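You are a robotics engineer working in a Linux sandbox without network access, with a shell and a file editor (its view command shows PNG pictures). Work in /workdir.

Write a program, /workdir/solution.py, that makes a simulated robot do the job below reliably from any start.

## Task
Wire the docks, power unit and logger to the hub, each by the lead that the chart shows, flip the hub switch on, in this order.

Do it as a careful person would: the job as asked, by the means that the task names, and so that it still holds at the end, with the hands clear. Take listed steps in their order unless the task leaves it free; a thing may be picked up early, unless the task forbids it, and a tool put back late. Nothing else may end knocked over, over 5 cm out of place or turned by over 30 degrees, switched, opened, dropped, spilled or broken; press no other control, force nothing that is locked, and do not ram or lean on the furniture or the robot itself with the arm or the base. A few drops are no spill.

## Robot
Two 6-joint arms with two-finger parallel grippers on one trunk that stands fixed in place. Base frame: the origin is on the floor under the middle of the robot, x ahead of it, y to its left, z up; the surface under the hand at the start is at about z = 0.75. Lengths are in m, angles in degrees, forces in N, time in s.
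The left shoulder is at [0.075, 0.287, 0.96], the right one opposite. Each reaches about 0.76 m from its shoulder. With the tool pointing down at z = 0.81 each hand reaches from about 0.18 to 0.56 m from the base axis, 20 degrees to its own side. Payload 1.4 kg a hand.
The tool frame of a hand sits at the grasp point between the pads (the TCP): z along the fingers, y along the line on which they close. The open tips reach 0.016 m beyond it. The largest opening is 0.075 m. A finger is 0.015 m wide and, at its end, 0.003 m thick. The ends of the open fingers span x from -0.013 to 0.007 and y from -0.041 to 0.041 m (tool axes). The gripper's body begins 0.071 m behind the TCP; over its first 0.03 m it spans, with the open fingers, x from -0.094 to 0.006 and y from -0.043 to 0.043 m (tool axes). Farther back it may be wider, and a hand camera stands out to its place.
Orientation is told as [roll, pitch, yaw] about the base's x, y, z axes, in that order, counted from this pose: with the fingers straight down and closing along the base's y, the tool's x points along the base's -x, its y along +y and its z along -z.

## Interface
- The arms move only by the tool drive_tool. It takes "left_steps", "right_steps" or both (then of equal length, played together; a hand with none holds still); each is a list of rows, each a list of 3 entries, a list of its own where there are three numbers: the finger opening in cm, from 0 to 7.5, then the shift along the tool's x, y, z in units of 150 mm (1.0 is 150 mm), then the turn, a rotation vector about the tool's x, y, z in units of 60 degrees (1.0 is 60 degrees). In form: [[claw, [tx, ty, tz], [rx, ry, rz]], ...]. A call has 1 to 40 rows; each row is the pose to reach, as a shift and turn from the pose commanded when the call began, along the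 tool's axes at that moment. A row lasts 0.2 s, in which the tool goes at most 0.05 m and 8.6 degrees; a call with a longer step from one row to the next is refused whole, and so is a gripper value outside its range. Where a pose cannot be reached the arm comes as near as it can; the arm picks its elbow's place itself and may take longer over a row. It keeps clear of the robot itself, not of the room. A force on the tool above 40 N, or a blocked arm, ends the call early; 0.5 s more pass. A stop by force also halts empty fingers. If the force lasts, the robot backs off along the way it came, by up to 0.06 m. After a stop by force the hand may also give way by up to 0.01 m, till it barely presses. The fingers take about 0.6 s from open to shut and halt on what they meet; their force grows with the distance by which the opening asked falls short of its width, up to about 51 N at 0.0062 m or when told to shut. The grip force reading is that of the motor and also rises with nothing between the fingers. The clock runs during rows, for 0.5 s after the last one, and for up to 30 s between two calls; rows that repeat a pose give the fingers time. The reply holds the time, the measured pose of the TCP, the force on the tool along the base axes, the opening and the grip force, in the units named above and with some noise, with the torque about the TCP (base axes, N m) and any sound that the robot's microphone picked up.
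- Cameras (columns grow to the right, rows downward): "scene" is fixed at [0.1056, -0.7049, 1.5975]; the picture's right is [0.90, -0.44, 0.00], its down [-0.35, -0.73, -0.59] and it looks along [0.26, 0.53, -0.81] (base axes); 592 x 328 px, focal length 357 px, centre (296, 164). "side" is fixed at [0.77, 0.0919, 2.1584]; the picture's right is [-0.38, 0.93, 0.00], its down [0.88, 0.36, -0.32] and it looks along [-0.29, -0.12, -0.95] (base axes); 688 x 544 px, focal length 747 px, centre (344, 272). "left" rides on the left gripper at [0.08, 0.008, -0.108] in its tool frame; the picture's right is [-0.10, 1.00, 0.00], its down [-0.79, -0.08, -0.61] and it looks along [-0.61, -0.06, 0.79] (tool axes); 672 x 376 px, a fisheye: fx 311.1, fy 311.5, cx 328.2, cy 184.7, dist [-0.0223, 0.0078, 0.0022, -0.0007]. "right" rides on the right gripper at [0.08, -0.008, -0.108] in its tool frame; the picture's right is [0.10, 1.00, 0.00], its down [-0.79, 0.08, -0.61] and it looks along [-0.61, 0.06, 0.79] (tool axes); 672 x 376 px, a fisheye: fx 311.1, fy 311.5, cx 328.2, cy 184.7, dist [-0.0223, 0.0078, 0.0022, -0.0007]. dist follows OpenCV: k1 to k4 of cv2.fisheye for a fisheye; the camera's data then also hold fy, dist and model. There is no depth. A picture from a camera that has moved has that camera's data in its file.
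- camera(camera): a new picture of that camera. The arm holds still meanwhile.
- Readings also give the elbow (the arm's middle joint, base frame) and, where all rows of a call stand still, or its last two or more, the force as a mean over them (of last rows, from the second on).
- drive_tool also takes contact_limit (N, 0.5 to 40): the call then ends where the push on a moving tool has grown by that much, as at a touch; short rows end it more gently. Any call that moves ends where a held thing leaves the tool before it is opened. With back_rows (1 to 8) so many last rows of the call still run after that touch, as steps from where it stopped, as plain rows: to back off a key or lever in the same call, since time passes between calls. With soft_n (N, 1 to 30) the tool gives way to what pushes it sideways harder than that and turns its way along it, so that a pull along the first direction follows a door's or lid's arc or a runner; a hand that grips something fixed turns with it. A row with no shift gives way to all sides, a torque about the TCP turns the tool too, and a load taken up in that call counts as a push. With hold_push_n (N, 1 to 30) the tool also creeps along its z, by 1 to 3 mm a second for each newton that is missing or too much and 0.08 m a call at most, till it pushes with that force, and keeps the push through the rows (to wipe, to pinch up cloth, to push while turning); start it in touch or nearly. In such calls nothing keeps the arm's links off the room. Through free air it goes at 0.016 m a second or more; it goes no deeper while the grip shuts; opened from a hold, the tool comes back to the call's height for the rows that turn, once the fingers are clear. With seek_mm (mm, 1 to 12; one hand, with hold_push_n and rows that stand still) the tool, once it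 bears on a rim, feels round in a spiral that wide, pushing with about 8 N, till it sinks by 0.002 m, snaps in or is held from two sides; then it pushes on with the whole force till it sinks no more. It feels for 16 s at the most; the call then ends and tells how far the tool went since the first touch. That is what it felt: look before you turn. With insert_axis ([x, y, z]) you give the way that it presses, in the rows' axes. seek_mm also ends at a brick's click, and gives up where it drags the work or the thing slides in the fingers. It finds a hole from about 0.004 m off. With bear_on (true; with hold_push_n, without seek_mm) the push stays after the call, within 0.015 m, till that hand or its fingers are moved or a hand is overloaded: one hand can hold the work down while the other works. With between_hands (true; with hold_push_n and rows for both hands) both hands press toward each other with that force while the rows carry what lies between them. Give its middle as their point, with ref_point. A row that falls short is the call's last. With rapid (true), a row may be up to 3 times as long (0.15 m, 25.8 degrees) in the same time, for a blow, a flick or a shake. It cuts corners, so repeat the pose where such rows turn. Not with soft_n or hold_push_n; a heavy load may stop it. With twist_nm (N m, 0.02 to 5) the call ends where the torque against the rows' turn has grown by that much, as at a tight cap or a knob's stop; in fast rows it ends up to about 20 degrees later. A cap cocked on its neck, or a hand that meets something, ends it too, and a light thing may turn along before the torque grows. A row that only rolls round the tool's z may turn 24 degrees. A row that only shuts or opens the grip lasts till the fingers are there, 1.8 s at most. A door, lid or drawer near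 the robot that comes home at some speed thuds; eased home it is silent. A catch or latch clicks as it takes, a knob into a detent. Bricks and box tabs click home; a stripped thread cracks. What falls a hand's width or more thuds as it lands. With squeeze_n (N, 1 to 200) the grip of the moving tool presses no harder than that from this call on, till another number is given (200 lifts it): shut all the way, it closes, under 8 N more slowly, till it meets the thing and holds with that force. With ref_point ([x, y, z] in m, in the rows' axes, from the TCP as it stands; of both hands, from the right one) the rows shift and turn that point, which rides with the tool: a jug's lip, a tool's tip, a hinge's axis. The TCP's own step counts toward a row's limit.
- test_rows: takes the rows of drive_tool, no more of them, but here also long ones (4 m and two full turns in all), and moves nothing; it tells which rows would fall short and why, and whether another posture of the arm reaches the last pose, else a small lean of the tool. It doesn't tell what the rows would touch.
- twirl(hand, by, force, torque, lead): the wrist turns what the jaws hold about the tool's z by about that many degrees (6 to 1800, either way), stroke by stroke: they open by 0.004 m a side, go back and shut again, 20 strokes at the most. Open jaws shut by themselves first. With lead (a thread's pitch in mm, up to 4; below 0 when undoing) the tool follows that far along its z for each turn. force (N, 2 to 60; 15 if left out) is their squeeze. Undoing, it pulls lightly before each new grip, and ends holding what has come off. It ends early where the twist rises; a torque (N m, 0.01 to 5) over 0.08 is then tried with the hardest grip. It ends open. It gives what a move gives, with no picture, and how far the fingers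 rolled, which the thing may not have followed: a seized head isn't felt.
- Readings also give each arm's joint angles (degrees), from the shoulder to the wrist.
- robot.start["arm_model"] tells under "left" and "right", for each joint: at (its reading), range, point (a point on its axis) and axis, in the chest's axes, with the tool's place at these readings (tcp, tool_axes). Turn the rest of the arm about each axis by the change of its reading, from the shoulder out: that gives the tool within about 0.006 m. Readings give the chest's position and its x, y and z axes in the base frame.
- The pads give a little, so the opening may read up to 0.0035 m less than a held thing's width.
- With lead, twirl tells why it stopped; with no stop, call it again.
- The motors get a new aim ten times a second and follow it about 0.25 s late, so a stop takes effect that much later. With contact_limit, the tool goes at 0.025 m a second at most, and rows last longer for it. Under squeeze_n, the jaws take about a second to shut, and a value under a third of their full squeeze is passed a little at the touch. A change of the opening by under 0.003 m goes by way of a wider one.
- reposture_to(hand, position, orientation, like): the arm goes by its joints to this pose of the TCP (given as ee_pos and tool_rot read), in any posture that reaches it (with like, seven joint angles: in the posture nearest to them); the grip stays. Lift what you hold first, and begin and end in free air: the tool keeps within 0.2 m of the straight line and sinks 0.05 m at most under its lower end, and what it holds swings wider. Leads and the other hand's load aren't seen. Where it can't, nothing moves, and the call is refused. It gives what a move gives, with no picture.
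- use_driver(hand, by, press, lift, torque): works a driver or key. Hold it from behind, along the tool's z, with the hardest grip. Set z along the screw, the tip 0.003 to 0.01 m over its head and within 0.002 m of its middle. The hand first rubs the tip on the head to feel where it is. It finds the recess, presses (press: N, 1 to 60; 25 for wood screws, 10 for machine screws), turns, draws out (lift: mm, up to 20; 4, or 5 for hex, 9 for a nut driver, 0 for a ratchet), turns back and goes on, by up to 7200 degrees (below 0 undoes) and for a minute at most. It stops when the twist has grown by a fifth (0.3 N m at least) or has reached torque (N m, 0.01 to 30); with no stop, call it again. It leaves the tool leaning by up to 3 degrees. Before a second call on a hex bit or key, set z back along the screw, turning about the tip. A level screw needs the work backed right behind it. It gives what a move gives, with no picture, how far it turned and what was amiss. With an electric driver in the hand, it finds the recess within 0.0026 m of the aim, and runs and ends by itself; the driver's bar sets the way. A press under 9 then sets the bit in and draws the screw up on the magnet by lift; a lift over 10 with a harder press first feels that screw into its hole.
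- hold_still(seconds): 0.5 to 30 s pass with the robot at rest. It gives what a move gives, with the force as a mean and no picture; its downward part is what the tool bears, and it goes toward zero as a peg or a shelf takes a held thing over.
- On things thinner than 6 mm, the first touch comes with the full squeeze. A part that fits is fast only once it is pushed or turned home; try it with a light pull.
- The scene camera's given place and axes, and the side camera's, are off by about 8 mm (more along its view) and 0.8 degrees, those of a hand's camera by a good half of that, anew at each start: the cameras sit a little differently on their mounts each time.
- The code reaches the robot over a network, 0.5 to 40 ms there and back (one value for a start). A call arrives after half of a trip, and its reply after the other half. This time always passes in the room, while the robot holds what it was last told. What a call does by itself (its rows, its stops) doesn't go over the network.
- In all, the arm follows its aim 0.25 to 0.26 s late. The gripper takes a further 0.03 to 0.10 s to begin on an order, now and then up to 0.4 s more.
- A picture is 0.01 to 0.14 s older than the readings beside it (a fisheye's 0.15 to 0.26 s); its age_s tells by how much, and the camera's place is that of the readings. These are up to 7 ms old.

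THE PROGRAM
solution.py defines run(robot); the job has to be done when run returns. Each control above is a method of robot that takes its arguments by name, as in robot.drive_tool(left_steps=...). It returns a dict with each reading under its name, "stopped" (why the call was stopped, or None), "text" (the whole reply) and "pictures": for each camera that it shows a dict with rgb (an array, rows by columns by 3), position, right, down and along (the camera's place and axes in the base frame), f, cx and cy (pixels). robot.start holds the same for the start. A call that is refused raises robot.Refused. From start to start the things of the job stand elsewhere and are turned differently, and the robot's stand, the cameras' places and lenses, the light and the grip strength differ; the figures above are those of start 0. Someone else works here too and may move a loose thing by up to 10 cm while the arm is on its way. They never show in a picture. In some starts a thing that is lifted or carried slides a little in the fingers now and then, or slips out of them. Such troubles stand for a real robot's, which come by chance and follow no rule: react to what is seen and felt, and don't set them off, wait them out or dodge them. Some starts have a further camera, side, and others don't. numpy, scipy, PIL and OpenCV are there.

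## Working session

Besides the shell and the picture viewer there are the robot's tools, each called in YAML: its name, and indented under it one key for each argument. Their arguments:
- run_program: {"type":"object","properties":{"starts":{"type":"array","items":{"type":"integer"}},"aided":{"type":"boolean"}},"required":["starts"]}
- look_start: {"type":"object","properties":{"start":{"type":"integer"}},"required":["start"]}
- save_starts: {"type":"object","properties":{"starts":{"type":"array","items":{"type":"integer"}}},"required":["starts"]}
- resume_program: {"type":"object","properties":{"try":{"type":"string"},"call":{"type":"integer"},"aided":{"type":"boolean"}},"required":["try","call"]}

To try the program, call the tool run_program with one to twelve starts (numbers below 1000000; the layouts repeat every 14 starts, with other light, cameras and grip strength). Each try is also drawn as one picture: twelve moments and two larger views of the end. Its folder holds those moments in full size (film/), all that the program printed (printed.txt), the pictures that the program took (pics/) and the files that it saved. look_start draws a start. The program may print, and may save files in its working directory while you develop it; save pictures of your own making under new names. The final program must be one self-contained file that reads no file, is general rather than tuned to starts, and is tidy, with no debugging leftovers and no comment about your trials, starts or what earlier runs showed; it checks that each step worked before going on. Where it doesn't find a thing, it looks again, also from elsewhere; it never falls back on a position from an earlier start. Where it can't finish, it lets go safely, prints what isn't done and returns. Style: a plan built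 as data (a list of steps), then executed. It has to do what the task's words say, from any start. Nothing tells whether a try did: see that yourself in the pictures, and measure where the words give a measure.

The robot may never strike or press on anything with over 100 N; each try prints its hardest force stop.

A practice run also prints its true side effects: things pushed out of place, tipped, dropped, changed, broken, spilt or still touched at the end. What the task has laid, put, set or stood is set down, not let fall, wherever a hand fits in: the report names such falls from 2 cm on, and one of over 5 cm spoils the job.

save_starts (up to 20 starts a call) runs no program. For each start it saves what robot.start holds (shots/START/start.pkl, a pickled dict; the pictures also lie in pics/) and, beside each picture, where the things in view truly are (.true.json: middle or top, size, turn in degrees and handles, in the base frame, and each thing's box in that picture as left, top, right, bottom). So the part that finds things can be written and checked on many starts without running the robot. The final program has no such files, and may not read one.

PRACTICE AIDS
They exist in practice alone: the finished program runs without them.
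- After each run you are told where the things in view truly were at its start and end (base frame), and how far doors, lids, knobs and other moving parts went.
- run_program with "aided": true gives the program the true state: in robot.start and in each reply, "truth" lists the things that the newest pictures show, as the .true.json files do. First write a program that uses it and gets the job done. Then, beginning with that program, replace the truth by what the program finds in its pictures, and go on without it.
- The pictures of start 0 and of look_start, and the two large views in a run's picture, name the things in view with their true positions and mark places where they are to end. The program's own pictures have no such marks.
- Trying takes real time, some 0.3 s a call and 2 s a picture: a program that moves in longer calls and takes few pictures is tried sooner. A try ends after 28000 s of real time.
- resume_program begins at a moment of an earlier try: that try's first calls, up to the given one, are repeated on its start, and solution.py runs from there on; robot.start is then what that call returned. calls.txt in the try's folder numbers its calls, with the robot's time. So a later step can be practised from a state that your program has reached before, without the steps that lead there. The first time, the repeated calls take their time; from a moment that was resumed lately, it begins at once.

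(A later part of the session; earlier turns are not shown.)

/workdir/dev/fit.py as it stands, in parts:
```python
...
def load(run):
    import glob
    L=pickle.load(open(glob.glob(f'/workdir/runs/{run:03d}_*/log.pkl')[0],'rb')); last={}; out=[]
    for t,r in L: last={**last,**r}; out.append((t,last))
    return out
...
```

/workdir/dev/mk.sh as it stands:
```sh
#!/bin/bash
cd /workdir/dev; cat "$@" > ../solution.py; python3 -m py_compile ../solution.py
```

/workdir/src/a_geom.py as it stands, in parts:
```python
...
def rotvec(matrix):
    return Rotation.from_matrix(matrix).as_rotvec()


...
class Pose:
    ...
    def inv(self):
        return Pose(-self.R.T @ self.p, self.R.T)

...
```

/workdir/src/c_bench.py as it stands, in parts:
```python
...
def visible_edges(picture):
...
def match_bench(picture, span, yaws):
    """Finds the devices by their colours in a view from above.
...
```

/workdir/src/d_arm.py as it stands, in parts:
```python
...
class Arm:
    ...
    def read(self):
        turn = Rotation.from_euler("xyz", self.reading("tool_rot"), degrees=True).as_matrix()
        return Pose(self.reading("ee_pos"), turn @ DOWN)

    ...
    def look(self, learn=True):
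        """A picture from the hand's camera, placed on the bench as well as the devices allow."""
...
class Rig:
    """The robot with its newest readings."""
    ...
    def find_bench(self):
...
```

```bash
cd /workdir; ls; ls src dev runs; cat src/mk.sh; cat src/a_geom.py src/b_picture.py
```

```text
__pycache__
dev
pics
runs
shots
solution.py
src
start0
view
dev:
base.py
e1.py
e2.py
e3.py
fit.py
geo.pkl
geo2.pkl
geo3.pkl
geo4.pkl
kin.py
mask_left.npy
mask_right.npy
mk.sh
mont.py
ortho.py
orthos.pkl
t1.py
t10.py
t2.py
t3.py
t4.py
t5.py
t6.py
t7.py
t8.py
t9.py
x1.py

runs:
002_start0
003_start0
004_start0
005_start0

src:
a_geom.py
b_picture.py
c_bench.py
d_arm.py
dbg.py
mk.sh
#!/bin/bash
cd /workdir/src; cat [a-z]_*.py "$@" > ../solution.py; python3 -m py_compile ../solution.py
import cv2
import numpy as np
from scipy.spatial.transform import Rotation

X, Y, Z = np.eye(3)
HANDS = ("left", "right")
SIDE = {"left": 1, "right": -1}
OTHER = {"left": "right", "right": "left"}


class Trouble(Exception):
    """A step did not work."""


# ---------------------------------------------------------------- geometry

def unit(v):
    v = np.asarray(v, float)
    return v / np.maximum(np.linalg.norm(v, axis=-1, keepdims=True), 1e-12)


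def norm(v):
    return np.linalg.norm(v, axis=-1)


def spin(vector):
    return cv2.Rodrigues(np.asarray(vector, float))[0]


def about(axis, degrees):
    return spin(np.radians(degrees) * np.asarray(axis))


def rotvec(matrix):
    return Rotation.from_matrix(matrix).as_rotvec()


def degrees_between(a, b):
    return float(np.degrees(np.arccos(np.clip(unit(a) @ unit(b), -1, 1))))


class Pose:
    """A rigid placement: origin p, and the axes as the columns of R."""

    def __init__(self, p=(0, 0, 0), R=np.eye(3)):
        self.p, self.R = np.array(p, float), np.array(R, float)

    @staticmethod
    def from_axes(p, x, z):
        z = unit(z)
        x = unit(x - (x @ z) * z)
        return Pose(p, np.column_stack([x, np.cross(z, x), z]))

    def __matmul__(self, other):
        if isinstance(other, Pose):
            return Pose(self.p + self.R @ other.p, self.R @ other.R)
        return np.asarray(other, float) @ self.R.T + self.p

    def inv(self):
        return Pose(-self.R.T @ self.p, self.R.T)

    def shifted(self, offset):
        return Pose(self.p + offset, self.R)

    def nudged(self, twist):
        return Pose(self.p + twist[:3], spin(twist[3:]) @ self.R)

    def minus(self, other):
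        return np.concatenate([self.p - other.p, rotvec(self.R @ other.R.T)])

    def toward(self, other, share):
        return self.nudged(other.minus(self) * share)


DOWN = np.diag([-1.0, 1.0, -1.0])


def tool_axes(yaw, lean):
    """Fingers down, then leaned to point toward the heading yaw."""
    return about(Z, yaw) @ about(Y, -lean) @ DOWN


def box_corners(low, high):
    return np.array([[x, y, z] for x in (low[0], high[0]) for y in (low[1], high[1])
                     for z in (low[2], high[2])], float)


# ---------------------------------------------------------------- pictures

class Picture:
    """A picture with its lens; pose is the camera's place in the frame worked in."""

    def __init__(self, data):
        self.rgb = np.asarray(data["rgb"])
        axes = np.column_stack([data["right"], data["down"], data["along"]])
        self.given = Pose(data["position"], Rotation.from_matrix(axes).as_matrix())
        self.pose = self.given
        self.focal = np.array([data["f"], data.get("fy", data["f"])], float)
        self.centre = np.array([data["cx"], data["cy"]], float)
        self.dist = data.get("dist")
        self.size = np.array(self.rgb.shape[1::-1])
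        self.log = cv2.GaussianBlur(np.log(self.rgb.astype(np.float32) + 12), (0, 0), 0.7)
        self.clear = np.zeros(self.rgb.shape[:2], np.float32)
        self.clear[4:-4, 4:-4] = 1
        if self.dist is not None:
            rim = np.zeros_like(self.clear)
            cv2.circle(rim, tuple(int(v) for v in self.centre), int(1.02 * self.focal[0]), 1, -1)
            self.clear *= rim

    def bend(self, angle):
        a2, k = angle * angle, self.dist
        return 1 + a2 * (k[0] + a2 * (k[1] + a2 * (k[2] + a2 * k[3])))

    def project(self, points, pose=None):
        pose = pose or self.pose
        d = (np.asarray(points) - pose.p) @ pose.R
        if self.dist is None:
            return self.centre + self.focal * d[..., :2] / np.maximum(d[..., 2:], 1e-3)
        radius = np.maximum(norm(d[..., :2]), 1e-9)
        angle = np.arctan2(radius, d[..., 2])
        scale = angle * self.bend(np.minimum(angle, 1.4)) / radius
        return self.centre + self.focal * d[..., :2] * scale[..., None]

    def ray(self, pixels):
        m = (np.asarray(pixels, float) - self.centre) / self.focal
        if self.dist is None:
            return unit(np.concatenate([m, np.ones_like(m[..., :1])], -1)) @ self.pose.R.T
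        bent = angle = np.maximum(norm(m), 1e-9)[..., None]
        for _ in range(5):
            angle = bent / self.bend(angle)
        return np.concatenate([m / bent * np.sin(angle), np.cos(angle)], -1) @ self.pose.R.T

    def on_level(self, pixels, height):
        ray = self.ray(pixels)
        return self.pose.p + ray * (height - self.pose.p[2]) / np.minimum(ray[..., 2:], -1e-3)

    def sample(self, pixels, image=None):
        image = self.log if image is None else image
        grid = pixels.reshape(-1, pixels.shape[-2], 2).astype(np.float32)
        out = cv2.remap(image, grid[..., 0], grid[..., 1], cv2.INTER_LINEAR, borderMode=cv2.BORDER_REPLICATE)
        return out.reshape(pixels.shape[:-1] + image.shape[2:])

    def sees(self, pixels):
        return self.sample(pixels, self.clear) > 0.9

    def cover(self, solids, margin=2):
        """Marks convex solids, each given by its corners, as blocking the view."""
        for corners in solids:
            share = np.linspace(0, 1, 5)[:, None, None, None]
            points = (corners[:, None] * share + corners[None] * (1 - share)).reshape(-1, 3)
            points = points[unit(points - self.pose.p) @ self.pose.R[:, 2] > 0.2]
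            if len(points) > 2:
                hull = cv2.convexHull(np.rint(self.project(points)).astype(np.int32))
                cv2.fillConvexPoly(self.clear, hull, 0)
                cv2.polylines(self.clear, [hull], True, 0, 2 * margin)

    def edge_offsets(self, pixels, normals, reach):
        """How far along its normal each run of pixels lies from an edge, and how clear that is."""
        steps = np.arange(-reach - 1, reach + 1.1, 0.5)
        profile = self.sample(pixels[:, None] + steps[:, None, None] * normals[:, None, None]).mean(2)
        slope, steps = norm(profile[:, 2:] - profile[:, :-2]), steps[1:-1]
        peaks = np.zeros_like(slope)
        peaks[:, 1:-1] = slope[:, 1:-1] * (slope[:, 1:-1] >= np.maximum(slope[:, 2:], slope[:, :-2]))
        best = (np.minimum(peaks, 0.3) * np.exp(-(steps / reach) ** 2)).argmax(1).clip(1, len(steps) - 2)
        rows = np.arange(len(best))
        before, top, after = (slope[rows, best + k] for k in (-1, 0, 1))
        between = np.clip(0.5 * (before - after) / np.minimum(before - 2 * top + after, -1e-6), -1, 1)
        return steps[best] + 0.5 * between, peaks[rows, best]


def hues(log_rgb):
    """Red against green, yellow against blue, and lightness."""
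    r, g, b = np.moveaxis(log_rgb, -1, 0)
    return np.stack([r - g, (r + g) / 2 - b, 0.2 * (r + g + b)], -1).astype(np.float32)
```

```bash
cd /workdir; cat src/c_bench.py src/d_arm.py src/dbg.py dev/x1.py
```

```text
# ---------------------------------------------------------------- the devices
# The bench frame lies on the table under the middle of the hub's row of sockets, with x
# toward the docks. The devices are screwed down in one set; where it stands is found by sight.

TABLE_Z = 0.75
BEVEL = 0.0015
DOCK_Y = {"red": 0.15, "yellow": 0.05, "green": -0.05, "blue": -0.15}
UNIT_Y = {"power unit": 0.2755, "logger": -0.2755}
PORT_Y = {"POWER": 0.085, "1": 0.051, "2": 0.017, "3": -0.017, "4": -0.051, "DATA": -0.085}
HUB_TOP, DEVICE_TOP = 0.0267, 0.0255
HOUSINGS = np.array([[-0.0375, -0.1297, 0, 0.0239, 0.1297, HUB_TOP]]
                    + [[0.0554, y - 0.037, 0, 0.0935, y + 0.037, DEVICE_TOP] for y in DOCK_Y.values()]
                    + [[-0.0033, y - 0.038, 0, 0.1054, y + 0.038, DEVICE_TOP] for y in UNIT_Y.values()])
MICE = np.array([[0.097, y - 0.037, 0, 0.212, y + 0.037, 0.045] for y in DOCK_Y.values()])
SOCKETS = {**{name: np.array([0, y, HUB_TOP]) for name, y in PORT_Y.items()},
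           **{name + " dock": np.array([0.0755, y, DEVICE_TOP]) for name, y in DOCK_Y.items()},
           **{name: np.array([0.0225, y, DEVICE_TOP]) for name, y in UNIT_Y.items()}}
PAINT = {"table": (125, 125, 118), "hub": (48, 52, 62), "red": (150, 30, 30), "yellow": (180, 140, 25),
         "green": (25, 100, 45), "blue": (30, 60, 150), "white": (170, 170, 165), "black": (30, 30, 32)}
TINT = {name: hues(np.log(np.array(rgb) + 12.0) - np.log(np.array(PAINT["table"]) + 12.0))
        for name, rgb in PAINT.items()}
HOUSING_PAINT = ["hub", *DOCK_Y, "white", "white"]


def housing_edges():
    """Short pieces of the housings' edges: middle, half length, both faces' normals, weight."""
    pieces = []

    def add(start, end, first, second, weight):
        start, end = (np.array(p) - BEVEL * (first + second) for p in (start, end))
        trim = 0.004 * unit(end - start)
        start, end = start + trim, end - trim
        count = max(1, round(norm(end - start) / 0.018))
        for k in range(count):
            step = (end - start) / count
            pieces.append([*(start + step * (k + 0.5)), *step / 2, *first, *second, weight])

    for (x0, y0, _, x1, y1, top), paint in zip(HOUSINGS, HOUSING_PAINT):
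        add((x0, y0, 0), (x0, y1, 0), -Z, -X, 0.3)
        for x, ahead in ((x0, -X), (x1, X)):
            add((x, y0, top), (x, y1, top), Z, ahead, 1)
        for y, aside in ((y0, -Y), (y1, Y)):
            add((x0, y, top), (x1, y, top), Z, aside, 1)
            add((x0, y, 0), (x0, y, top), aside, -X, 1)
            if paint not in DOCK_Y:
                add((x1, y, 0), (x1, y, top), aside, X, 1)
    return np.array(pieces)


EDGES = housing_edges()


def hidden(points, eye):
    """Which points the devices hide from the eye."""
    boxes = np.vstack([HOUSINGS, MICE])
    ray = (eye - points)[:, None] + 1e-9
    a, b = (boxes[:, :3] + 0.002 - points[:, None]) / ray, (boxes[:, 3:] - 0.002 - points[:, None]) / ray
    enter, leave = np.minimum(a, b).max(-1), np.maximum(a, b).min(-1)
    return ((leave > enter) & (leave > 0)).any(1)


def visible_edges(picture):
    middle, half, first, second = np.split(EDGES[:, :12], 4, 1)
    view = unit(picture.pose.p - middle)
    facing = np.column_stack([(view * first).sum(1), (view * second).sum(1)])
    crease = facing.min(1) > 0
    out = unit(np.cross(half, view))
    out *= np.sign((out * (first + second)).sum(1))[:, None]
    out[crease] = unit(first + second)[crease]
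    points = middle + BEVEL * out
    runs = picture.project(points[:, None] + half[:, None] * np.linspace(-0.8, 0.8, 7)[:, None])
    along = runs[:, -1] - runs[:, 0]
    keep = ((facing.max(1) > 0) & (np.abs(facing).min(1) > 0.12) & ~hidden(points, picture.pose.p)
            & (norm(along) > 3) & picture.sees(runs).all(1))
    weight = EDGES[:, 12] * np.where(crease, 0.6, 1)
    return points[keep], runs[keep], unit(along[keep] @ [[0, 1], [-1, 0]]), weight[keep]


def fit_camera(picture, doubt, reaches):
    """Moves the camera until the housings' edges fall on the picture's.

    doubt is the covariance of its pose beforehand. Returns how many pieces agree, what share
    of those in view they are, and the information matrix of what was seen.
    """
    start, prior = picture.pose, np.linalg.inv(doubt)
    for reach in reaches:
        points, runs, normals, weight = visible_edges(picture)
        if len(points) < 8:
            return 0, 0.0, np.zeros((6, 6))
        offsets, strength = picture.edge_offsets(runs, normals, reach)
        found = runs[:, 3] + normals * offsets[:, None]
        weight = weight * np.minimum(strength / 0.12, 1) * (strength > 0.04)

        def misfit(pose):
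            return ((picture.project(points, pose) - found) * normals).sum(1)

        for scale in np.array([0.6, 0.6, 0.3, 0.3]) * reach:
            miss = misfit(picture.pose)
            slope = np.column_stack([(misfit(picture.pose.nudged(d)) - miss) / 1e-5 for d in 1e-5 * np.eye(6)])
            w = weight / (scale * (1 + (miss / scale) ** 2)) ** 2
            information = slope.T @ (slope * w[:, None])
            pull = slope.T @ (w * miss) + prior @ picture.pose.minus(start)
            picture.pose = picture.pose.nudged(-np.linalg.solve(information + prior, pull))
    agree = int(((np.abs(misfit(picture.pose)) < 0.8) & (weight > 0)).sum())
    return agree, agree / len(points), information


def match_bench(picture, span, yaws):
    """Finds the devices by their colours in a view from above.

    Returns the score and the bench's pose, within span of the origin of the picture's frame.
    """
    cell = 0.004
    xs, ys = np.arange(-0.06, 0.12, cell), np.arange(-0.34, 0.34, cell)
    pattern = np.zeros((len(xs), len(ys), 3), np.float32)
    for (x0, y0, _, x1, y1, _), paint in zip(HOUSINGS, HOUSING_PAINT):
        pattern[np.ix_((xs > x0) & (xs < x1), (ys > y0) & (ys < y1))] = TINT[paint]
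    gx, gy = np.meshgrid(np.arange(-0.06 - span, 0.12 + span, cell),
                         np.arange(-0.34 - span, 0.34 + span, cell), indexing="ij")
    colours, energy, best = hues(picture.log), (pattern ** 2).sum(-1), (0.0, None)
    for yaw in yaws:
        turn = about(Z, yaw)
        pixels = picture.project(np.stack([gx, gy, np.full_like(gx, 0.022)], -1) @ turn.T)
        seen = picture.sees(pixels)
        if seen.sum() < 500:
            continue
        view = picture.sample(pixels, colours)
        view = ((view - np.median(view[seen], 0)) * seen[..., None]).astype(np.float32)
        score = (cv2.matchTemplate(view, pattern, cv2.TM_CCORR)
                 - 0.35 * cv2.matchTemplate(seen.astype(np.float32), energy, cv2.TM_CCORR)) / energy.sum()
        i, j = np.unravel_index(score.argmax(), score.shape)
        if score[i, j] > best[0]:
            best = float(score[i, j]), Pose(turn @ [i * cell - span, j * cell - span, 0], turn)
    return best


# ---------------------------------------------------------------- the arms

JOINT_LOW = np.array([-148, -88, 2, -88, 2, -118.0])
JOINT_HIGH = np.array([173, 118, 175, 88, 178, 118.0])
UPPER_ARM, FOREARM, WRIST = 0.264, np.array([0.245, 0, 0.06]), 0.074
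WRIST_TO_TCP = np.array([0.044, 0, 0.1663])
LINK_MASS = np.array([1.5, 1.0, 0.47, 0.4, 0.75])
LENS = np.array([0.08, 0, -0.108])
TIP = 0.016


def chain(hand, q):
    """The joints' points and axes, and the tool's pose, at the joint angles q."""
    s = SIDE[hand]
    point, R = np.array([0.06, 0.3 * s, 0.96]), np.eye(3)
    points, axes = [], []
    for axis, angle, link in ((-s * Z, q[0], 0.02 * X), (Y, q[1], UPPER_ARM * Z), (Y, q[2] - 90, FOREARM),
                              (Y, q[3], WRIST * X), (s * Z, q[4] - 90, 0 * X), (-s * X, q[5], 0 * X)):
        points.append(point)
        axes.append(R @ axis)
        R = R @ about(axis, angle)
        point = point + R @ link
    R = R @ np.column_stack([-Z, Y, X])
    return np.array(points), np.array(axes), Pose(point + R @ WRIST_TO_TCP, R)


def joints_for(hand, tool):
    """The joint angles for a tool pose, and the room (in degrees) left to the nearest limit."""
    s = SIDE[hand]
    x, y, z = tool @ -WRIST_TO_TCP - [0.06, 0.3 * s, 0.96]
    heading = np.degrees(np.arctan2(y, x))
    R = about(Z, -heading) @ tool.R
    swing, pitch = np.arcsin(np.clip(R[1, 2], -1, 1)), np.arctan2(-R[2, 2], R[0, 2])
    out, up = np.hypot(x, y) - 0.02 - WRIST * np.cos(pitch), z + WRIST * np.sin(pitch)
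    a, b, span = UPPER_ARM, norm(FOREARM), np.hypot(out, up)
    elbow = np.arccos(np.clip((span ** 2 - a * a - b * b) / (2 * a * b), -1, 1))
    upper = np.arctan2(up, out) + np.arctan2(b * np.sin(elbow), a + b * np.cos(elbow))
    fore = upper - elbow - np.arctan2(FOREARM[2], FOREARM[0])
    rolled = (spin(pitch * Y) @ spin(swing * Z)).T @ R
    q = np.degrees([-s * np.radians(heading), np.pi / 2 - upper, upper - fore, pitch + fore,
                    np.pi / 2 + s * swing, -s * np.arctan2(rolled[1, 0], -rolled[2, 0])])
    return q, min((q - JOINT_LOW).min(), (JOINT_HIGH - q).min(), 700 * (a + b - span), 70 - abs(q[4] - 90))


def gravity_torques(points, axes, tool):
    centres = np.array([points[1:3].mean(0), points[2:4].mean(0), points[4], points[4], tool @ [-0.04, 0, -0.11]])
    moments = np.cross(centres[None] - points[:, None], -9.81 * Z) * LINK_MASS[:, None]
    return (np.triu(np.ones((6, 5)), -1) * (moments * axes[:, None]).sum(-1)).sum(1)


class Calibration:
    """Where a hand truly is on the bench, learned from what its camera sees of the devices.

    The terms: the camera's shift and turn on its mount, each joint's offset, each joint's sag
    for a newton metre, and the shift and turn of the arm's foot.
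    """

    SPREAD = np.array([0.004] * 3 + [0.009] * 3 + [0.03] * 6 + [1e-6, 0.001, 0.002, 0.006, 0.006, 1e-6]
                      + [0.015, 0.015, 0.006] + [0.003, 0.003, 0.01])
    SLACK = np.diag([0.0004 ** 2] * 3 + [0.0015 ** 2] * 3)

    def __init__(self, hand, bench, mount):
        self.hand, self.from_base, self.mount = hand, bench.inv(), mount
        self.terms = np.zeros(len(self.SPREAD))
        self.covariance = np.diag(self.SPREAD ** 2)
        self.sightings = []

    def posture(self, read):
        points, axes, _ = chain(self.hand, joints_for(self.hand, read)[0])
        return self.from_base @ read, self.from_base @ points, axes @ self.from_base.R.T, \
            gravity_torques(points, axes, read)

    def true_tool(self, posture):
        tool, points, axes, torques = posture
        angles = self.terms[6:12] + self.terms[12:18] * torques
        for point, axis, angle in zip(points[::-1], axes[::-1], angles[::-1]):
            turn = spin(axis * angle)
            tool = Pose(point - turn @ point, turn) @ tool
        turn = spin(self.terms[21:])
        return Pose(points[0] - turn @ points[0] + self.terms[18:21], turn) @ tool

    def lens(self):
        """The camera's pose in the tool's frame."""
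        return self.mount @ Pose(self.terms[:3], spin(self.terms[3:6]))

    def true_camera(self, posture):
        """The camera's pose, and how it changes with the terms."""
        _, points, axes, torques = posture
        camera = self.true_tool(posture) @ self.lens()
        joints = np.vstack([np.cross(axes, camera.p - points).T, axes.T])
        foot = np.eye(6)
        foot[:3, 3:] = np.cross(np.eye(3), camera.p - points[0]).T
        return camera, np.hstack([np.kron(np.eye(2), camera.R), joints, joints * torques, foot])

    def true(self, read):
        return self.true_tool(self.posture(read))

    def reading_for(self, tool):
        to_base = self.from_base.inv()
        read = to_base @ tool
        for _ in range(3):
            read = read @ self.true(read).inv() @ tool
        return read

    def learn(self, posture, camera, information):
        doubt = np.linalg.inv(0.5 * information + np.eye(6)) + self.SLACK
        self.sightings.append((posture, camera, np.linalg.inv(doubt)))
        for _ in range(3):
            hessian, pull = np.diag(self.SPREAD ** -2.0), self.terms / self.SPREAD ** 2
            for index, (where, seen, weight) in enumerate(self.sightings):
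                model, slope = self.true_camera(where)
                miss = model.minus(seen)
                if len(self.sightings) > 4:
                    weight = weight / (1 + miss @ weight @ miss / 30)
                hessian, pull = hessian + slope.T @ weight @ slope, pull + slope.T @ weight @ miss
            self.covariance = np.linalg.inv(hessian)
            self.terms = self.terms - self.covariance @ pull


def hand_solids(gap):
    """Convex parts of a hand in its tool frame: both fingers, body, camera, motor."""
    fingers = [np.array([[x, s * (gap / 2 + y), z] for x, z, thick in
                         ((0.007, TIP, 0.003), (-0.004, TIP, 0.003), (0.007, -0.06, 0.03), (-0.07, -0.06, 0.02))
                         for y in (0, thick)]) for s in (1, -1)]
    return fingers + [box_corners((-0.094, -0.05, -0.101), (0.008, 0.05, -0.06)),
                      box_corners(LENS - [0.016, 0.025, 0.03], LENS + [0.016, 0.025, 0.012]),
                      box_corners((-0.075, -0.032, -0.2), (-0.012, 0.032, -0.101))]


class Arm:
    """One arm. Poses are true ones in the bench frame unless they are called read."""

    def __init__(self, rig, hand):
        self.rig, self.hand = rig, hand
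        self.aim = self.read
        self.opening = self.gap
        self.model = None

    def reading(self, name):
        return self.rig.readings[f"{self.hand}_{name}"]

    @property
    def read(self):
        turn = Rotation.from_euler("xyz", self.reading("tool_rot"), degrees=True).as_matrix()
        return Pose(self.reading("ee_pos"), turn @ DOWN)

    @property
    def gap(self):
        return self.reading("finger_gap")

    @property
    def pose(self):
        return self.model.true(self.read)

    def room(self, tool):
        return joints_for(self.hand, self.model.reading_for(tool))[1]

    def row(self, read):
        step = self.aim.inv() @ read
        return [100 * self.opening, list(step.p / 0.15), list(np.degrees(rotvec(step.R)) / 60)]

    def drive(self, reads, **options):
        """Plays read poses as rows; says whether all of them ran."""
        for first in range(0, len(reads), 40):
            part = reads[first:first + 40]
            reply = self.rig.call("drive_tool", **{self.hand + "_steps": [self.row(r) for r in part]}, **options)
            if reply["stopped"] or "out of reach" in reply["text"]:
                self.aim = self.read
                return False
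            self.aim = part[-1]
        return True

    def line(self, start, end, step=0.04):
        change = end.minus(start)
        count = int(max(norm(change[:3]) / step, np.degrees(norm(change[3:])) / 7.5)) + 1
        return [start.toward(end, (k + 1) / count) for k in range(count)]

    def swing(self, start, end, step=0.04):
        """Read poses along a straight line in joint angles."""
        a, b = joints_for(self.hand, start)[0], joints_for(self.hand, end)[0]
        reads = []
        for share in np.linspace(0, 1, int(np.abs(b - a).sum() / 7) + 2)[1:-1]:
            reads.append(chain(self.hand, a + (b - a) * share)[2])
        kept, last = [], start
        for here, after in zip(reads, reads[1:] + [end]):
            change = after.minus(last)
            if norm(change[:3]) > step or np.degrees(norm(change[3:])) > 7.5:
                kept += self.line(last, here, step)
                last = here
        return kept + self.line(last, end, step)

    def move(self, tool, step=0.04, by_joints=False, **options):
        path = self.swing if by_joints else self.line
        return self.drive(path(self.aim, self.model.reading_for(tool), step), **options)

    def grip(self, opening, **options):
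        self.opening = opening
        self.drive([self.aim], **options)
        return self.gap

    def look(self, learn=True):
        """A picture from the hand's camera, placed on the bench as well as the devices allow."""
        picture = Picture(self.rig.call("camera", camera=self.hand)["pictures"][self.hand])
        posture = self.model.posture(picture.given @ self.model.mount.inv())
        picture.pose, slope = self.model.true_camera(posture)
        picture.cover([self.model.true_tool(posture) @ s for s in hand_solids(self.gap)[:3]], 5)
        other = self.rig.arms[OTHER[self.hand]]
        picture.cover([other.pose @ s for s in hand_solids(other.gap)], 5)
        guess, doubt = picture.pose, slope @ self.model.covariance @ slope.T + 4 * self.model.SLACK
        reaches = [6, 4, 3, 2, 2]
        if not self.model.sightings:
            score, bench = match_bench(picture, 0.06, range(-6, 7, 2))
            picture.pose = bench.inv() @ guess if bench else guess
            reaches = [14, 11, 8] + reaches
        elif len(self.model.sightings) < 5:
            reaches = [10, 8] + reaches
        agree, share, information = fit_camera(picture, doubt, reaches)
        picture.placed = agree >= 25 and share > 0.5
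        picture.quality = agree, share
        if not picture.placed:
            picture.pose = guess
        elif learn:
            self.model.learn(posture, picture.pose, information)
        picture.guess = guess
        picture.tool = picture.pose @ self.model.lens().inv()
        return picture


class Rig:
    """The robot with its newest readings."""

    def __init__(self, robot):
        self.robot, self.readings = robot, dict(robot.start)
        self.arms = {hand: Arm(self, hand) for hand in HANDS}
        self.bench = None

    def call(self, name, **arguments):
        reply = getattr(self.robot, name)(**arguments)
        self.readings.update(reply)
        return reply

    def find_bench(self):
        pictures = self.robot.start["pictures"]
        middle = Pose([0.46, -0.05, TABLE_Z])
        found = []
        for name in ("scene", "side"):
            if name in pictures:
                picture = Picture(pictures[name])
                picture.pose = middle.inv() @ picture.given
                found.append(match_bench(picture, 0.2, range(-15, 16, 3)))
        score, bench = max(found, key=lambda f: f[0])
        self.bench = middle @ bench
        for hand, arm in self.arms.items():
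            arm.model = Calibration(hand, self.bench, arm.read.inv() @ Picture(pictures[hand]).given)
        return found


# ---- development aids
import pickle, os, time
np.set_printoptions(precision=4,suppress=True,linewidth=170)
LOG=[]
_call=Rig.call
def _logged(self,name,**a):
    r=_call(self,name,**a); self.ncalls=getattr(self,'ncalls',0)+1
    LOG.append((name,a,{k:v for k,v in r.items()})); return r
Rig.call=_logged
def extra(r): return ' | '.join(l for l in r['text'].split('\n') if not l.startswith(('left_','right_','chest','clock')) and 'joints allow' not in l)
def save_state(rig,name):
    pickle.dump((rig.bench.p,rig.bench.R,{h:(a.model.terms,a.model.covariance,[((p[0].p,p[0].R,*p[1:]),c.p,c.R,w) for p,c,w in a.model.sightings],a.model.mount.p,a.model.mount.R) for h,a in rig.arms.items()}),open(name,'wb'))
def load_state(rig,name):
    p,R,d=pickle.load(open(name,'rb')); rig.bench=Pose(p,R)
    for h,(t,c,s,mp,mR) in d.items():
        m=rig.arms[h].model=Calibration(h,rig.bench,Pose(mp,mR)); m.terms,m.covariance=t,c
        m.sightings=[((Pose(p[0],p[1]),*p[2:]),Pose(cp,cR),w) for p,cp,cR,w in s]
def mm(v): return np.round(np.asarray(v)*1000,1)
def tw(v): return f'{mm(v[:3])}mm {np.round(np.degrees(v[3:]),2)}deg'
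def run(robot):
    rig=Rig(robot); f=rig.find_bench(); print([(round(s,2),b.p) for s,b in f],rig.bench.p,np.degrees(rotvec(rig.bench.R)))
    for h in HANDS:
        a=rig.arms[h]; a.move(Pose([-0.2,SIDE[h]*0.36,0.24],tool_axes(0,0)),by_joints=True)
    for h in HANDS:
        a=rig.arms[h]; s=SIDE[h]
        for x,y,z,yaw,lean in[(-.1,.1,.17,0,0),(-.04,.12,.13,-20,10),(-.05,.1,.1,0,30),(-.03,.05,.09,-40,35),(0,.1,.1,-70,25),(-.08,.15,.15,-50,0),(-.02,.05,.1,20,35),(-.12,.05,.12,-10,15)]:
            T=Pose([x,s*y,z],tool_axes(s*yaw,lean)); room=a.room(T)
            if room<3: print('skip',h,x,y,z,room); continue
            a.move(T,by_joints=True); a.drive([a.aim]); t=time.process_time(); p=a.look(); print(h,round(room),p.quality,tw(p.pose.minus(p.guess)),round(time.process_time()-t,2))
        m=a.model; print(mm(m.terms[:3]),np.degrees(m.terms[3:18]).round(2),mm(m.terms[18:21]))
        a.move(Pose([-0.2,SIDE[h]*0.36,0.24],tool_axes(0,0)),by_joints=True)
    save_state(rig,'state.pkl'); pickle.dump(LOG,open('log.pkl','wb'))
```

View /workdir/start0/pics/000_side.png

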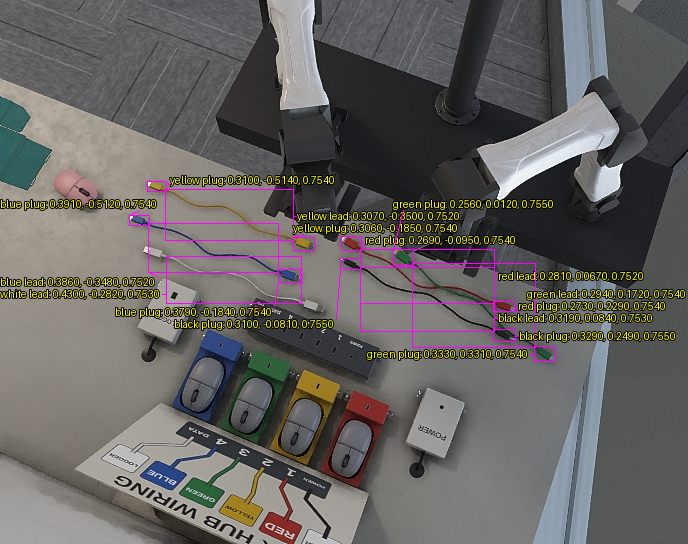

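View /workdir/start0/pics/000_scene.png

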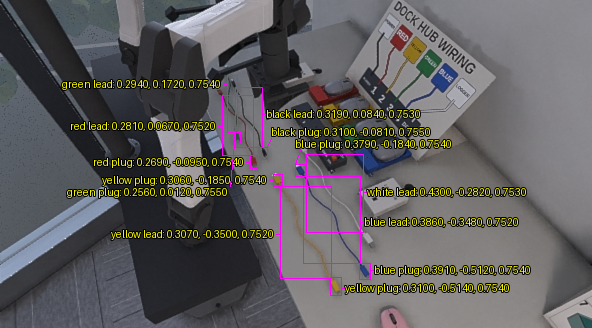

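```bash
cd /workdir; cat runs/005_start0/printed.txt; ls runs/005_start0 runs/005_start0/pics; cat dev/mont.py; cat dev/t9.py; grep -n "def coarse2" -A45 dev/fit.py
```

```text
[(0.34, array([ 0.028, -0.036,  0.   ])), (0.34, array([ 0.04 , -0.044,  0.   ]))] [ 0.5   -0.094  0.75 ] [0. 0. 0.]
skip left -0.1 0.1 0.17 0.6302281838007389
left 15 (44, 0.3826086956521739) [0. 0. 0.]mm [0. 0. 0.]deg 0.15
left 51 (32, 0.24806201550387597) [0. 0. 0.]mm [0. 0. 0.]deg 0.13
left 63 (25, 0.25) [0. 0. 0.]mm [0. 0. 0.]deg 0.11
left 27 (43, 0.4574468085106383) [0. 0. 0.]mm [0. 0. 0.]deg 0.12
left 8 (23, 0.3194444444444444) [0. 0. 0.]mm [0. 0. 0.]deg 0.16
left 19 (51, 0.3669064748201439) [0. 0. 0.]mm [0. 0. 0.]deg 0.13
left 32 (27, 0.32142857142857145) [0. 0. 0.]mm [0. 0. 0.]deg 0.15
[0. 0. 0.] [0. 0. 0. 0. 0. 0. 0. 0. 0. 0. 0. 0. 0. 0. 0.] [0. 0. 0.]
right 19 (114, 0.9193548387096774) [12.2  6.3 -1.8]mm [-0.16 -1.75 -0.91]deg 0.13
right 35 (102, 0.8225806451612904) [-2.8  1.1  0.6]mm [-0.26  0.31  0.05]deg 0.07
right 58 (111, 0.7985611510791367) [-0.6 -1.6  1.1]mm [ 0.45 -0.03 -0.02]deg 0.06
right 56 (76, 0.7378640776699029) [-1.3 -1.7 -0.2]mm [-0.1  -0.09 -0.06]deg 0.07
right 42 (82, 0.8723404255319149) [-0.   1.5  0.2]mm [-0.13  0.16  0.24]deg 0.07
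right 21 (52, 0.8666666666666667) [ 0.6 -0.  -0.2]mm [ 0.03 -0.09 -0.02]deg 0.06
right 47 (74, 0.6218487394957983) [-0.6 -0.7 -0.2]mm [ 0.06  0.09 -0.04]deg 0.06
right 47 (82, 0.8118811881188119) [-0.2 -0.3  0.1]mm [-0.11  0.04 -0.08]deg 0.06
[4.6 5.7 0.4] [ 0.34  0.5   0.29  0.09 -0.8   0.46 -2.09  1.3   1.06  0.    0.05  0.04  0.1   0.06  0.  ] [ 5.7 -1.5 -0.8]
runs/005_start0:
calls.txt
film
film.png
log.pkl
pics
printed.txt
solution.py
state.pkl

runs/005_start0/pics:
000_left.json
000_left.png
000_right.json
000_right.png
000_scene.json
000_scene.png
000_side.json
000_side.png
006_left.json
006_left.png
009_left.json
009_left.png
013_left.json
013_left.png
016_left.json
016_left.png
019_left.json
019_left.png
023_left.json
023_left.png
026_left.json
026_left.png
031_right.json
031_right.png
035_right.json
035_right.png
038_right.json
038_right.png
041_right.json
041_right.png
045_right.json
045_right.png
048_right.json
048_right.png
052_right.json
052_right.png
055_right.json
055_right.png
import sys, cv2, numpy as np
# usage: mont.py out cols scale file[:x0,y0,x1,y1] ...
out,cols,sc=sys.argv[1],int(sys.argv[2]),float(sys.argv[3])
ims=[]
for a in sys.argv[4:]:
    f,_,c=a.partition(':'); im=cv2.imread(f)
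    if c: x0,y0,x1,y1=map(int,c.split(',')); im=im[y0:y1,x0:x1]
    im=cv2.resize(im,None,fx=sc,fy=sc,interpolation=cv2.INTER_CUBIC if sc>1 else cv2.INTER_AREA)
    cv2.putText(im,f.split('/')[-1][:-4],(4,16),0,0.55,(0,255,255),1); ims.append(im)
H=max(i.shape[0] for i in ims); W=max(i.shape[1] for i in ims)
ims=[cv2.copyMakeBorder(i,0,H-i.shape[0],0,W-i.shape[1],0) for i in ims]
while len(ims)%cols: ims.append(np.zeros_like(ims[0]))
cv2.imwrite('/workdir/view/'+out+'.png',np.vstack([np.hstack(ims[k:k+cols]) for k in range(0,len(ims),cols)]))
from base import *
def poses(Gm,P,phi,s,th=0):
    u,w,n=Gm.T; f=np.radians(phi); t=np.radians(th)
    zB=u*np.cos(f)+s*w*np.sin(f); xB=u*np.sin(f)-s*w*np.cos(f); RB=np.array([xB,np.cross(zB,xB),zB]).T
    zA=-n*np.cos(t)-u*np.sin(t); xA=-u*np.cos(t)+n*np.sin(t); RA=np.array([xA,np.cross(zA,xA),zA]).T
    return (P+.016*u+.012*n,RA),(P-.01*zB,RB)
pts=np.array([[.08,0,-.108],[-.094,.043,-.071],[-.094,-.043,-.071],[0,.05,-.08],[0,-.05,-.08],[-.044,0,-.2]])
def score(h,p,R):
    q,sl=ik(h,p,R); m=min((q-LO).min(),(HI-q).min(),sl*600,(50-abs(q[4]-90))+20)
    return m,q,(pts@R.T+p)[:,2].min()
if __name__=='__main__':
  Gs=Rot.random(6000,random_state=1).as_matrix()
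  for P in([.36,-.05,.9],[.42,-.05,.92]):
    res=[]
    for Gm in Gs:
        for s in(1,-1):
            A,B=poses(Gm,np.array(P),45,s); a=score('left',*A)
            if a[0]<10: break
            b=score('right',*B); m=min(a[0],b[0],(min(a[2],b[2])-.80)*1000)
            res.append((m,s,Gm,a,b,A,B))
    res.sort(key=lambda r:-r[0]); shown=[]
    print(P)
    for m,s,Gm,a,b,A,B in res:
        if m<12: break
        if any(np.linalg.norm(lg(Gm@g.T))<.5 and s==t for g,t in shown): continue
        shown.append((Gm,s)); print(round(m),s,'u',Gm[:,0].round(1),'zA',A[1][:,2].round(1),'zB',B[1][:,2].round(1),'xB',B[1][:,0].round(1),a[1].round(),b[1].round())
152:def coarse2(c,g,o,mask,span=6):
153-    P,K=face_pts(g,c.p-o); P=P+o; F=feat(cv2.GaussianBlur(c.img,(0,0),1.5)); H,W=F.shape[:2]
154-    uv=c.proj(P); v=(uv[:,0]>0)&(uv[:,1]>0)&(uv[:,0]<W)&(uv[:,1]<H); P,K=P[v],K[v]
155-    mk=mask.copy(); mk[[0,-1]]=0; mk[:,[0,-1]]=0
156-    ref=np.median(c.samp(c.proj(P[K==7])[None],F)[0],0); T=feat(np.log(COL+12))-feat(np.log(COL[7]+12))
157-    Lk=np.stack([np.minimum(np.linalg.norm(F-ref-t,axis=-1),.7) for t in T],-1); Lk=np.where(mk[...,None]>0,Lk,.33)
158-    wt=np.minimum(1/np.linalg.norm(P-c.p,axis=1),6)
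159-    def cost(p,R):
160-        uv=np.rint(c.proj(P,p,R)).astype(int); return (Lk[uv[:,1].clip(0,H-1),uv[:,0].clip(0,W-1),K]*wt).sum()/wt.sum()
161-    a=np.radians(np.arange(-span,span+.1,1.))
162-    best=min(((cost(c.p,c.R@rv([x,y,z])),x,y,z) for x in a for y in a for z in np.radians([-3,0,3])))
163-    c.R=c.R@rv(best[1:]); b=best[0]; piv=c.p+c.R[:,2]*.2; p0=c.p.copy()
164-    for st in(.02,.01,.005):
165-        for _ in range(8):
166-            C=[(c.p,rv(e*st)@c.R) for e in np.r_[np.eye(3),-np.eye(3)]]+[(piv+rv(e*st)@(c.p-piv),rv(e*st)@c.R) for e in np.r_[np.eye(3),-np.eye(3)]]+[(c.p+c.R[:,2]*s*st*.2,c.R) for s in(1,-1)]
167-            v=[cost(*x)+10*((x[0]-p0)**2).sum() for x in C]; k=np.argmin(v)
168-            if v[k]>=b: break
169-            b=v[k]; c.p,c.R=C[k]
170-    return b
171-def load(run):
172-    import glob
173-    L=pickle.load(open(glob.glob(f'/workdir/runs/{run:03d}_*/log.pkl')[0],'rb')); last={}; out=[]
174-    for t,r in L: last={**last,**r}; out.append((t,last))
175-    return out
176-def chain(h,q):
177-    "joint axes & points for read angles q"
178-    s=1 if h=='left' else -1
179-    R=Rz(-s*q[0]); A=[np.array([0,0,-s*1.])]; p=np.array([.06,.3*s,.96]); P=[p]
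180-    p=p+R@[.02,0,0]; P.append(p); A.append(R[:,1]); R=R@Ry(q[1])
181-    p=p+R@[0,0,.264]; P.append(p); A.append(R[:,1]); R=R@Ry(q[2]-90)
182-    p=p+R@[.245,0,.06]; P.append(p); A.append(R[:,1]); R=R@Ry(q[3])
183-    p=p+R@[.074,0,0]; P.append(p); A.append(s*R[:,2]); R=R@Rz(s*(q[4]-90))
184-    P.append(p); A.append(-s*R[:,0]); R=R@Rx(-s*q[5])
185-    return np.array(P),np.array(A),p+R@[.1663,0,-.044],R@np.array([[0,0,1.],[0,1,0],[-1,0,0]])
186-def gravity(P,A,tp,tR):
187-    com=[(P[1]+P[2])/2,(P[2]+P[3])/2,P[4],P[4],tp-tR@[.04,0,.11]]; m=[1.5,1.,.47,.4,.75]
188-    return np.array([sum(m[j]*A[i]@np.cross(com[j]-P[i],[0,0,-9.81]) for j in range(max(i-1,0),5)) for i in range(6)])
189-def predict(c,x,mode):
190-    P,A,tp,tR=chain(c.h,c.q); tau=gravity(P,A,tp,tR)
191-    d=x[:6]+x[12:18]*tau*('f' in mode)+x[18:24]*np.tanh(tau/.02)*('b' in mode)+x[24:30]*(c.q-[20,40,75,50,90,0])/100*('s' in mode)
192-    p=c.p0+c.R0@x[6:9]; R=c.R0@rv(x[9:12])
193-    for i in range(5,-1,-1): r=rv(A[i]*d[i]); p=P[i]+r@(p-P[i]); R=r@R
194-    return p,R
```

```bash
cd /workdir; cat > dev/lib.py <<'EOF'
import glob,sys,pickle
_src=''.join(open(f).read() for f in sorted(glob.glob('/workdir/src/[a-z]_*.py')))+open('/workdir/src/dbg.py').read()
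exec(compile(_src,'/workdir/dev/_all.py','exec')); open('/workdir/dev/_all.py','w').write(_src)
def runlog(n): return pickle.load(open(glob.glob(f'/workdir/runs/{n:03d}_*/log.pkl')[0],'rb'))
def rundir(n): return glob.glob(f'/workdir/runs/{n:03d}_*')[0]
class Fake:
    def __init__(s,start): s.start=pickle.load(open(f'/workdir/shots/{start}/start.pkl','rb')) if isinstance(start,int) else start
    def camera(s,camera): return s.next
def draw_edges(p,sc=1):
    im=cv2.resize(p.rgb[...,::-1].copy(),None,fx=sc,fy=sc,interpolation=cv2.INTER_CUBIC); m=cv2.resize(p.clear,None,fx=sc,fy=sc)<.5; im[m]=im[m]*0.6+[60,0,60]
    pts,runs,n,w=visible_edges(p)
    for r in runs: cv2.polylines(im,[np.rint(((r+.5)*sc-.5)*8).astype(np.int32)],False,(0,255,255),1,cv2.LINE_AA,3)
    return im
def sheet(ims,cols,name):
    H=max(i.shape[0] for i in ims); W=max(i.shape[1] for i in ims)
    ims=[cv2.copyMakeBorder(i,0,H-i.shape[0],0,W-i.shape[1],0) for i in ims]
    while len(ims)%cols: ims.append(np.zeros_like(ims[0]))
    cv2.imwrite('/workdir/view/'+name+'.png',np.vstack([np.hstack(ims[k:k+cols]) for k in range(0,len(ims),cols)]))
EOF
cat > dev/u1.py <<'EOF'
from lib import *
L=runlog(5); R=Fake(0); rig=Rig(R); rig.find_bench(); ims=[]
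for name,a,r in L:
    if name=='camera' and a['camera']=='left':
        R.next=r; arm=rig.arms['left']; p=arm.look(learn=False)
        s,b=match_bench(p,0.06,range(-6,7,2)); print(p.quality,s,b.p,np.degrees(rotvec(b.R)))
        ims.append(draw_edges(p)); p.pose=b.inv()@p.pose; ims.append(draw_edges(p))
    else: rig.readings.update(r)
sheet(ims[:6],2,'a')
EOF
cd dev; python3 u1.py
```

```text
(44, 0.3826086956521739) 0.2002509981393814 [ 0.022  -0.0178  0.    ] [0. 0. 6.]
(32, 0.24806201550387597) 0.2001548856496811 [ 0.0317 -0.0091  0.    ] [ 0.  0. -2.]
(25, 0.25) 0.18961377441883087 [ 0.0115 -0.0052  0.    ] [ 0.  0. -6.]
(43, 0.4574468085106383) 0.19281336665153503 [ 0.0088 -0.0237  0.    ] [0. 0. 2.]
(23, 0.3194444444444444) 0.15191179513931274 [ 0.008 -0.008  0.   ] [0. 0. 0.]
(51, 0.3669064748201439) 0.21167553961277008 [ 0.026  -0.0174  0.    ] [0. 0. 6.]
(27, 0.32142857142857145) 0.17710065841674805 [ 0.0333 -0.0177  0.    ] [0. 0. 4.]
```

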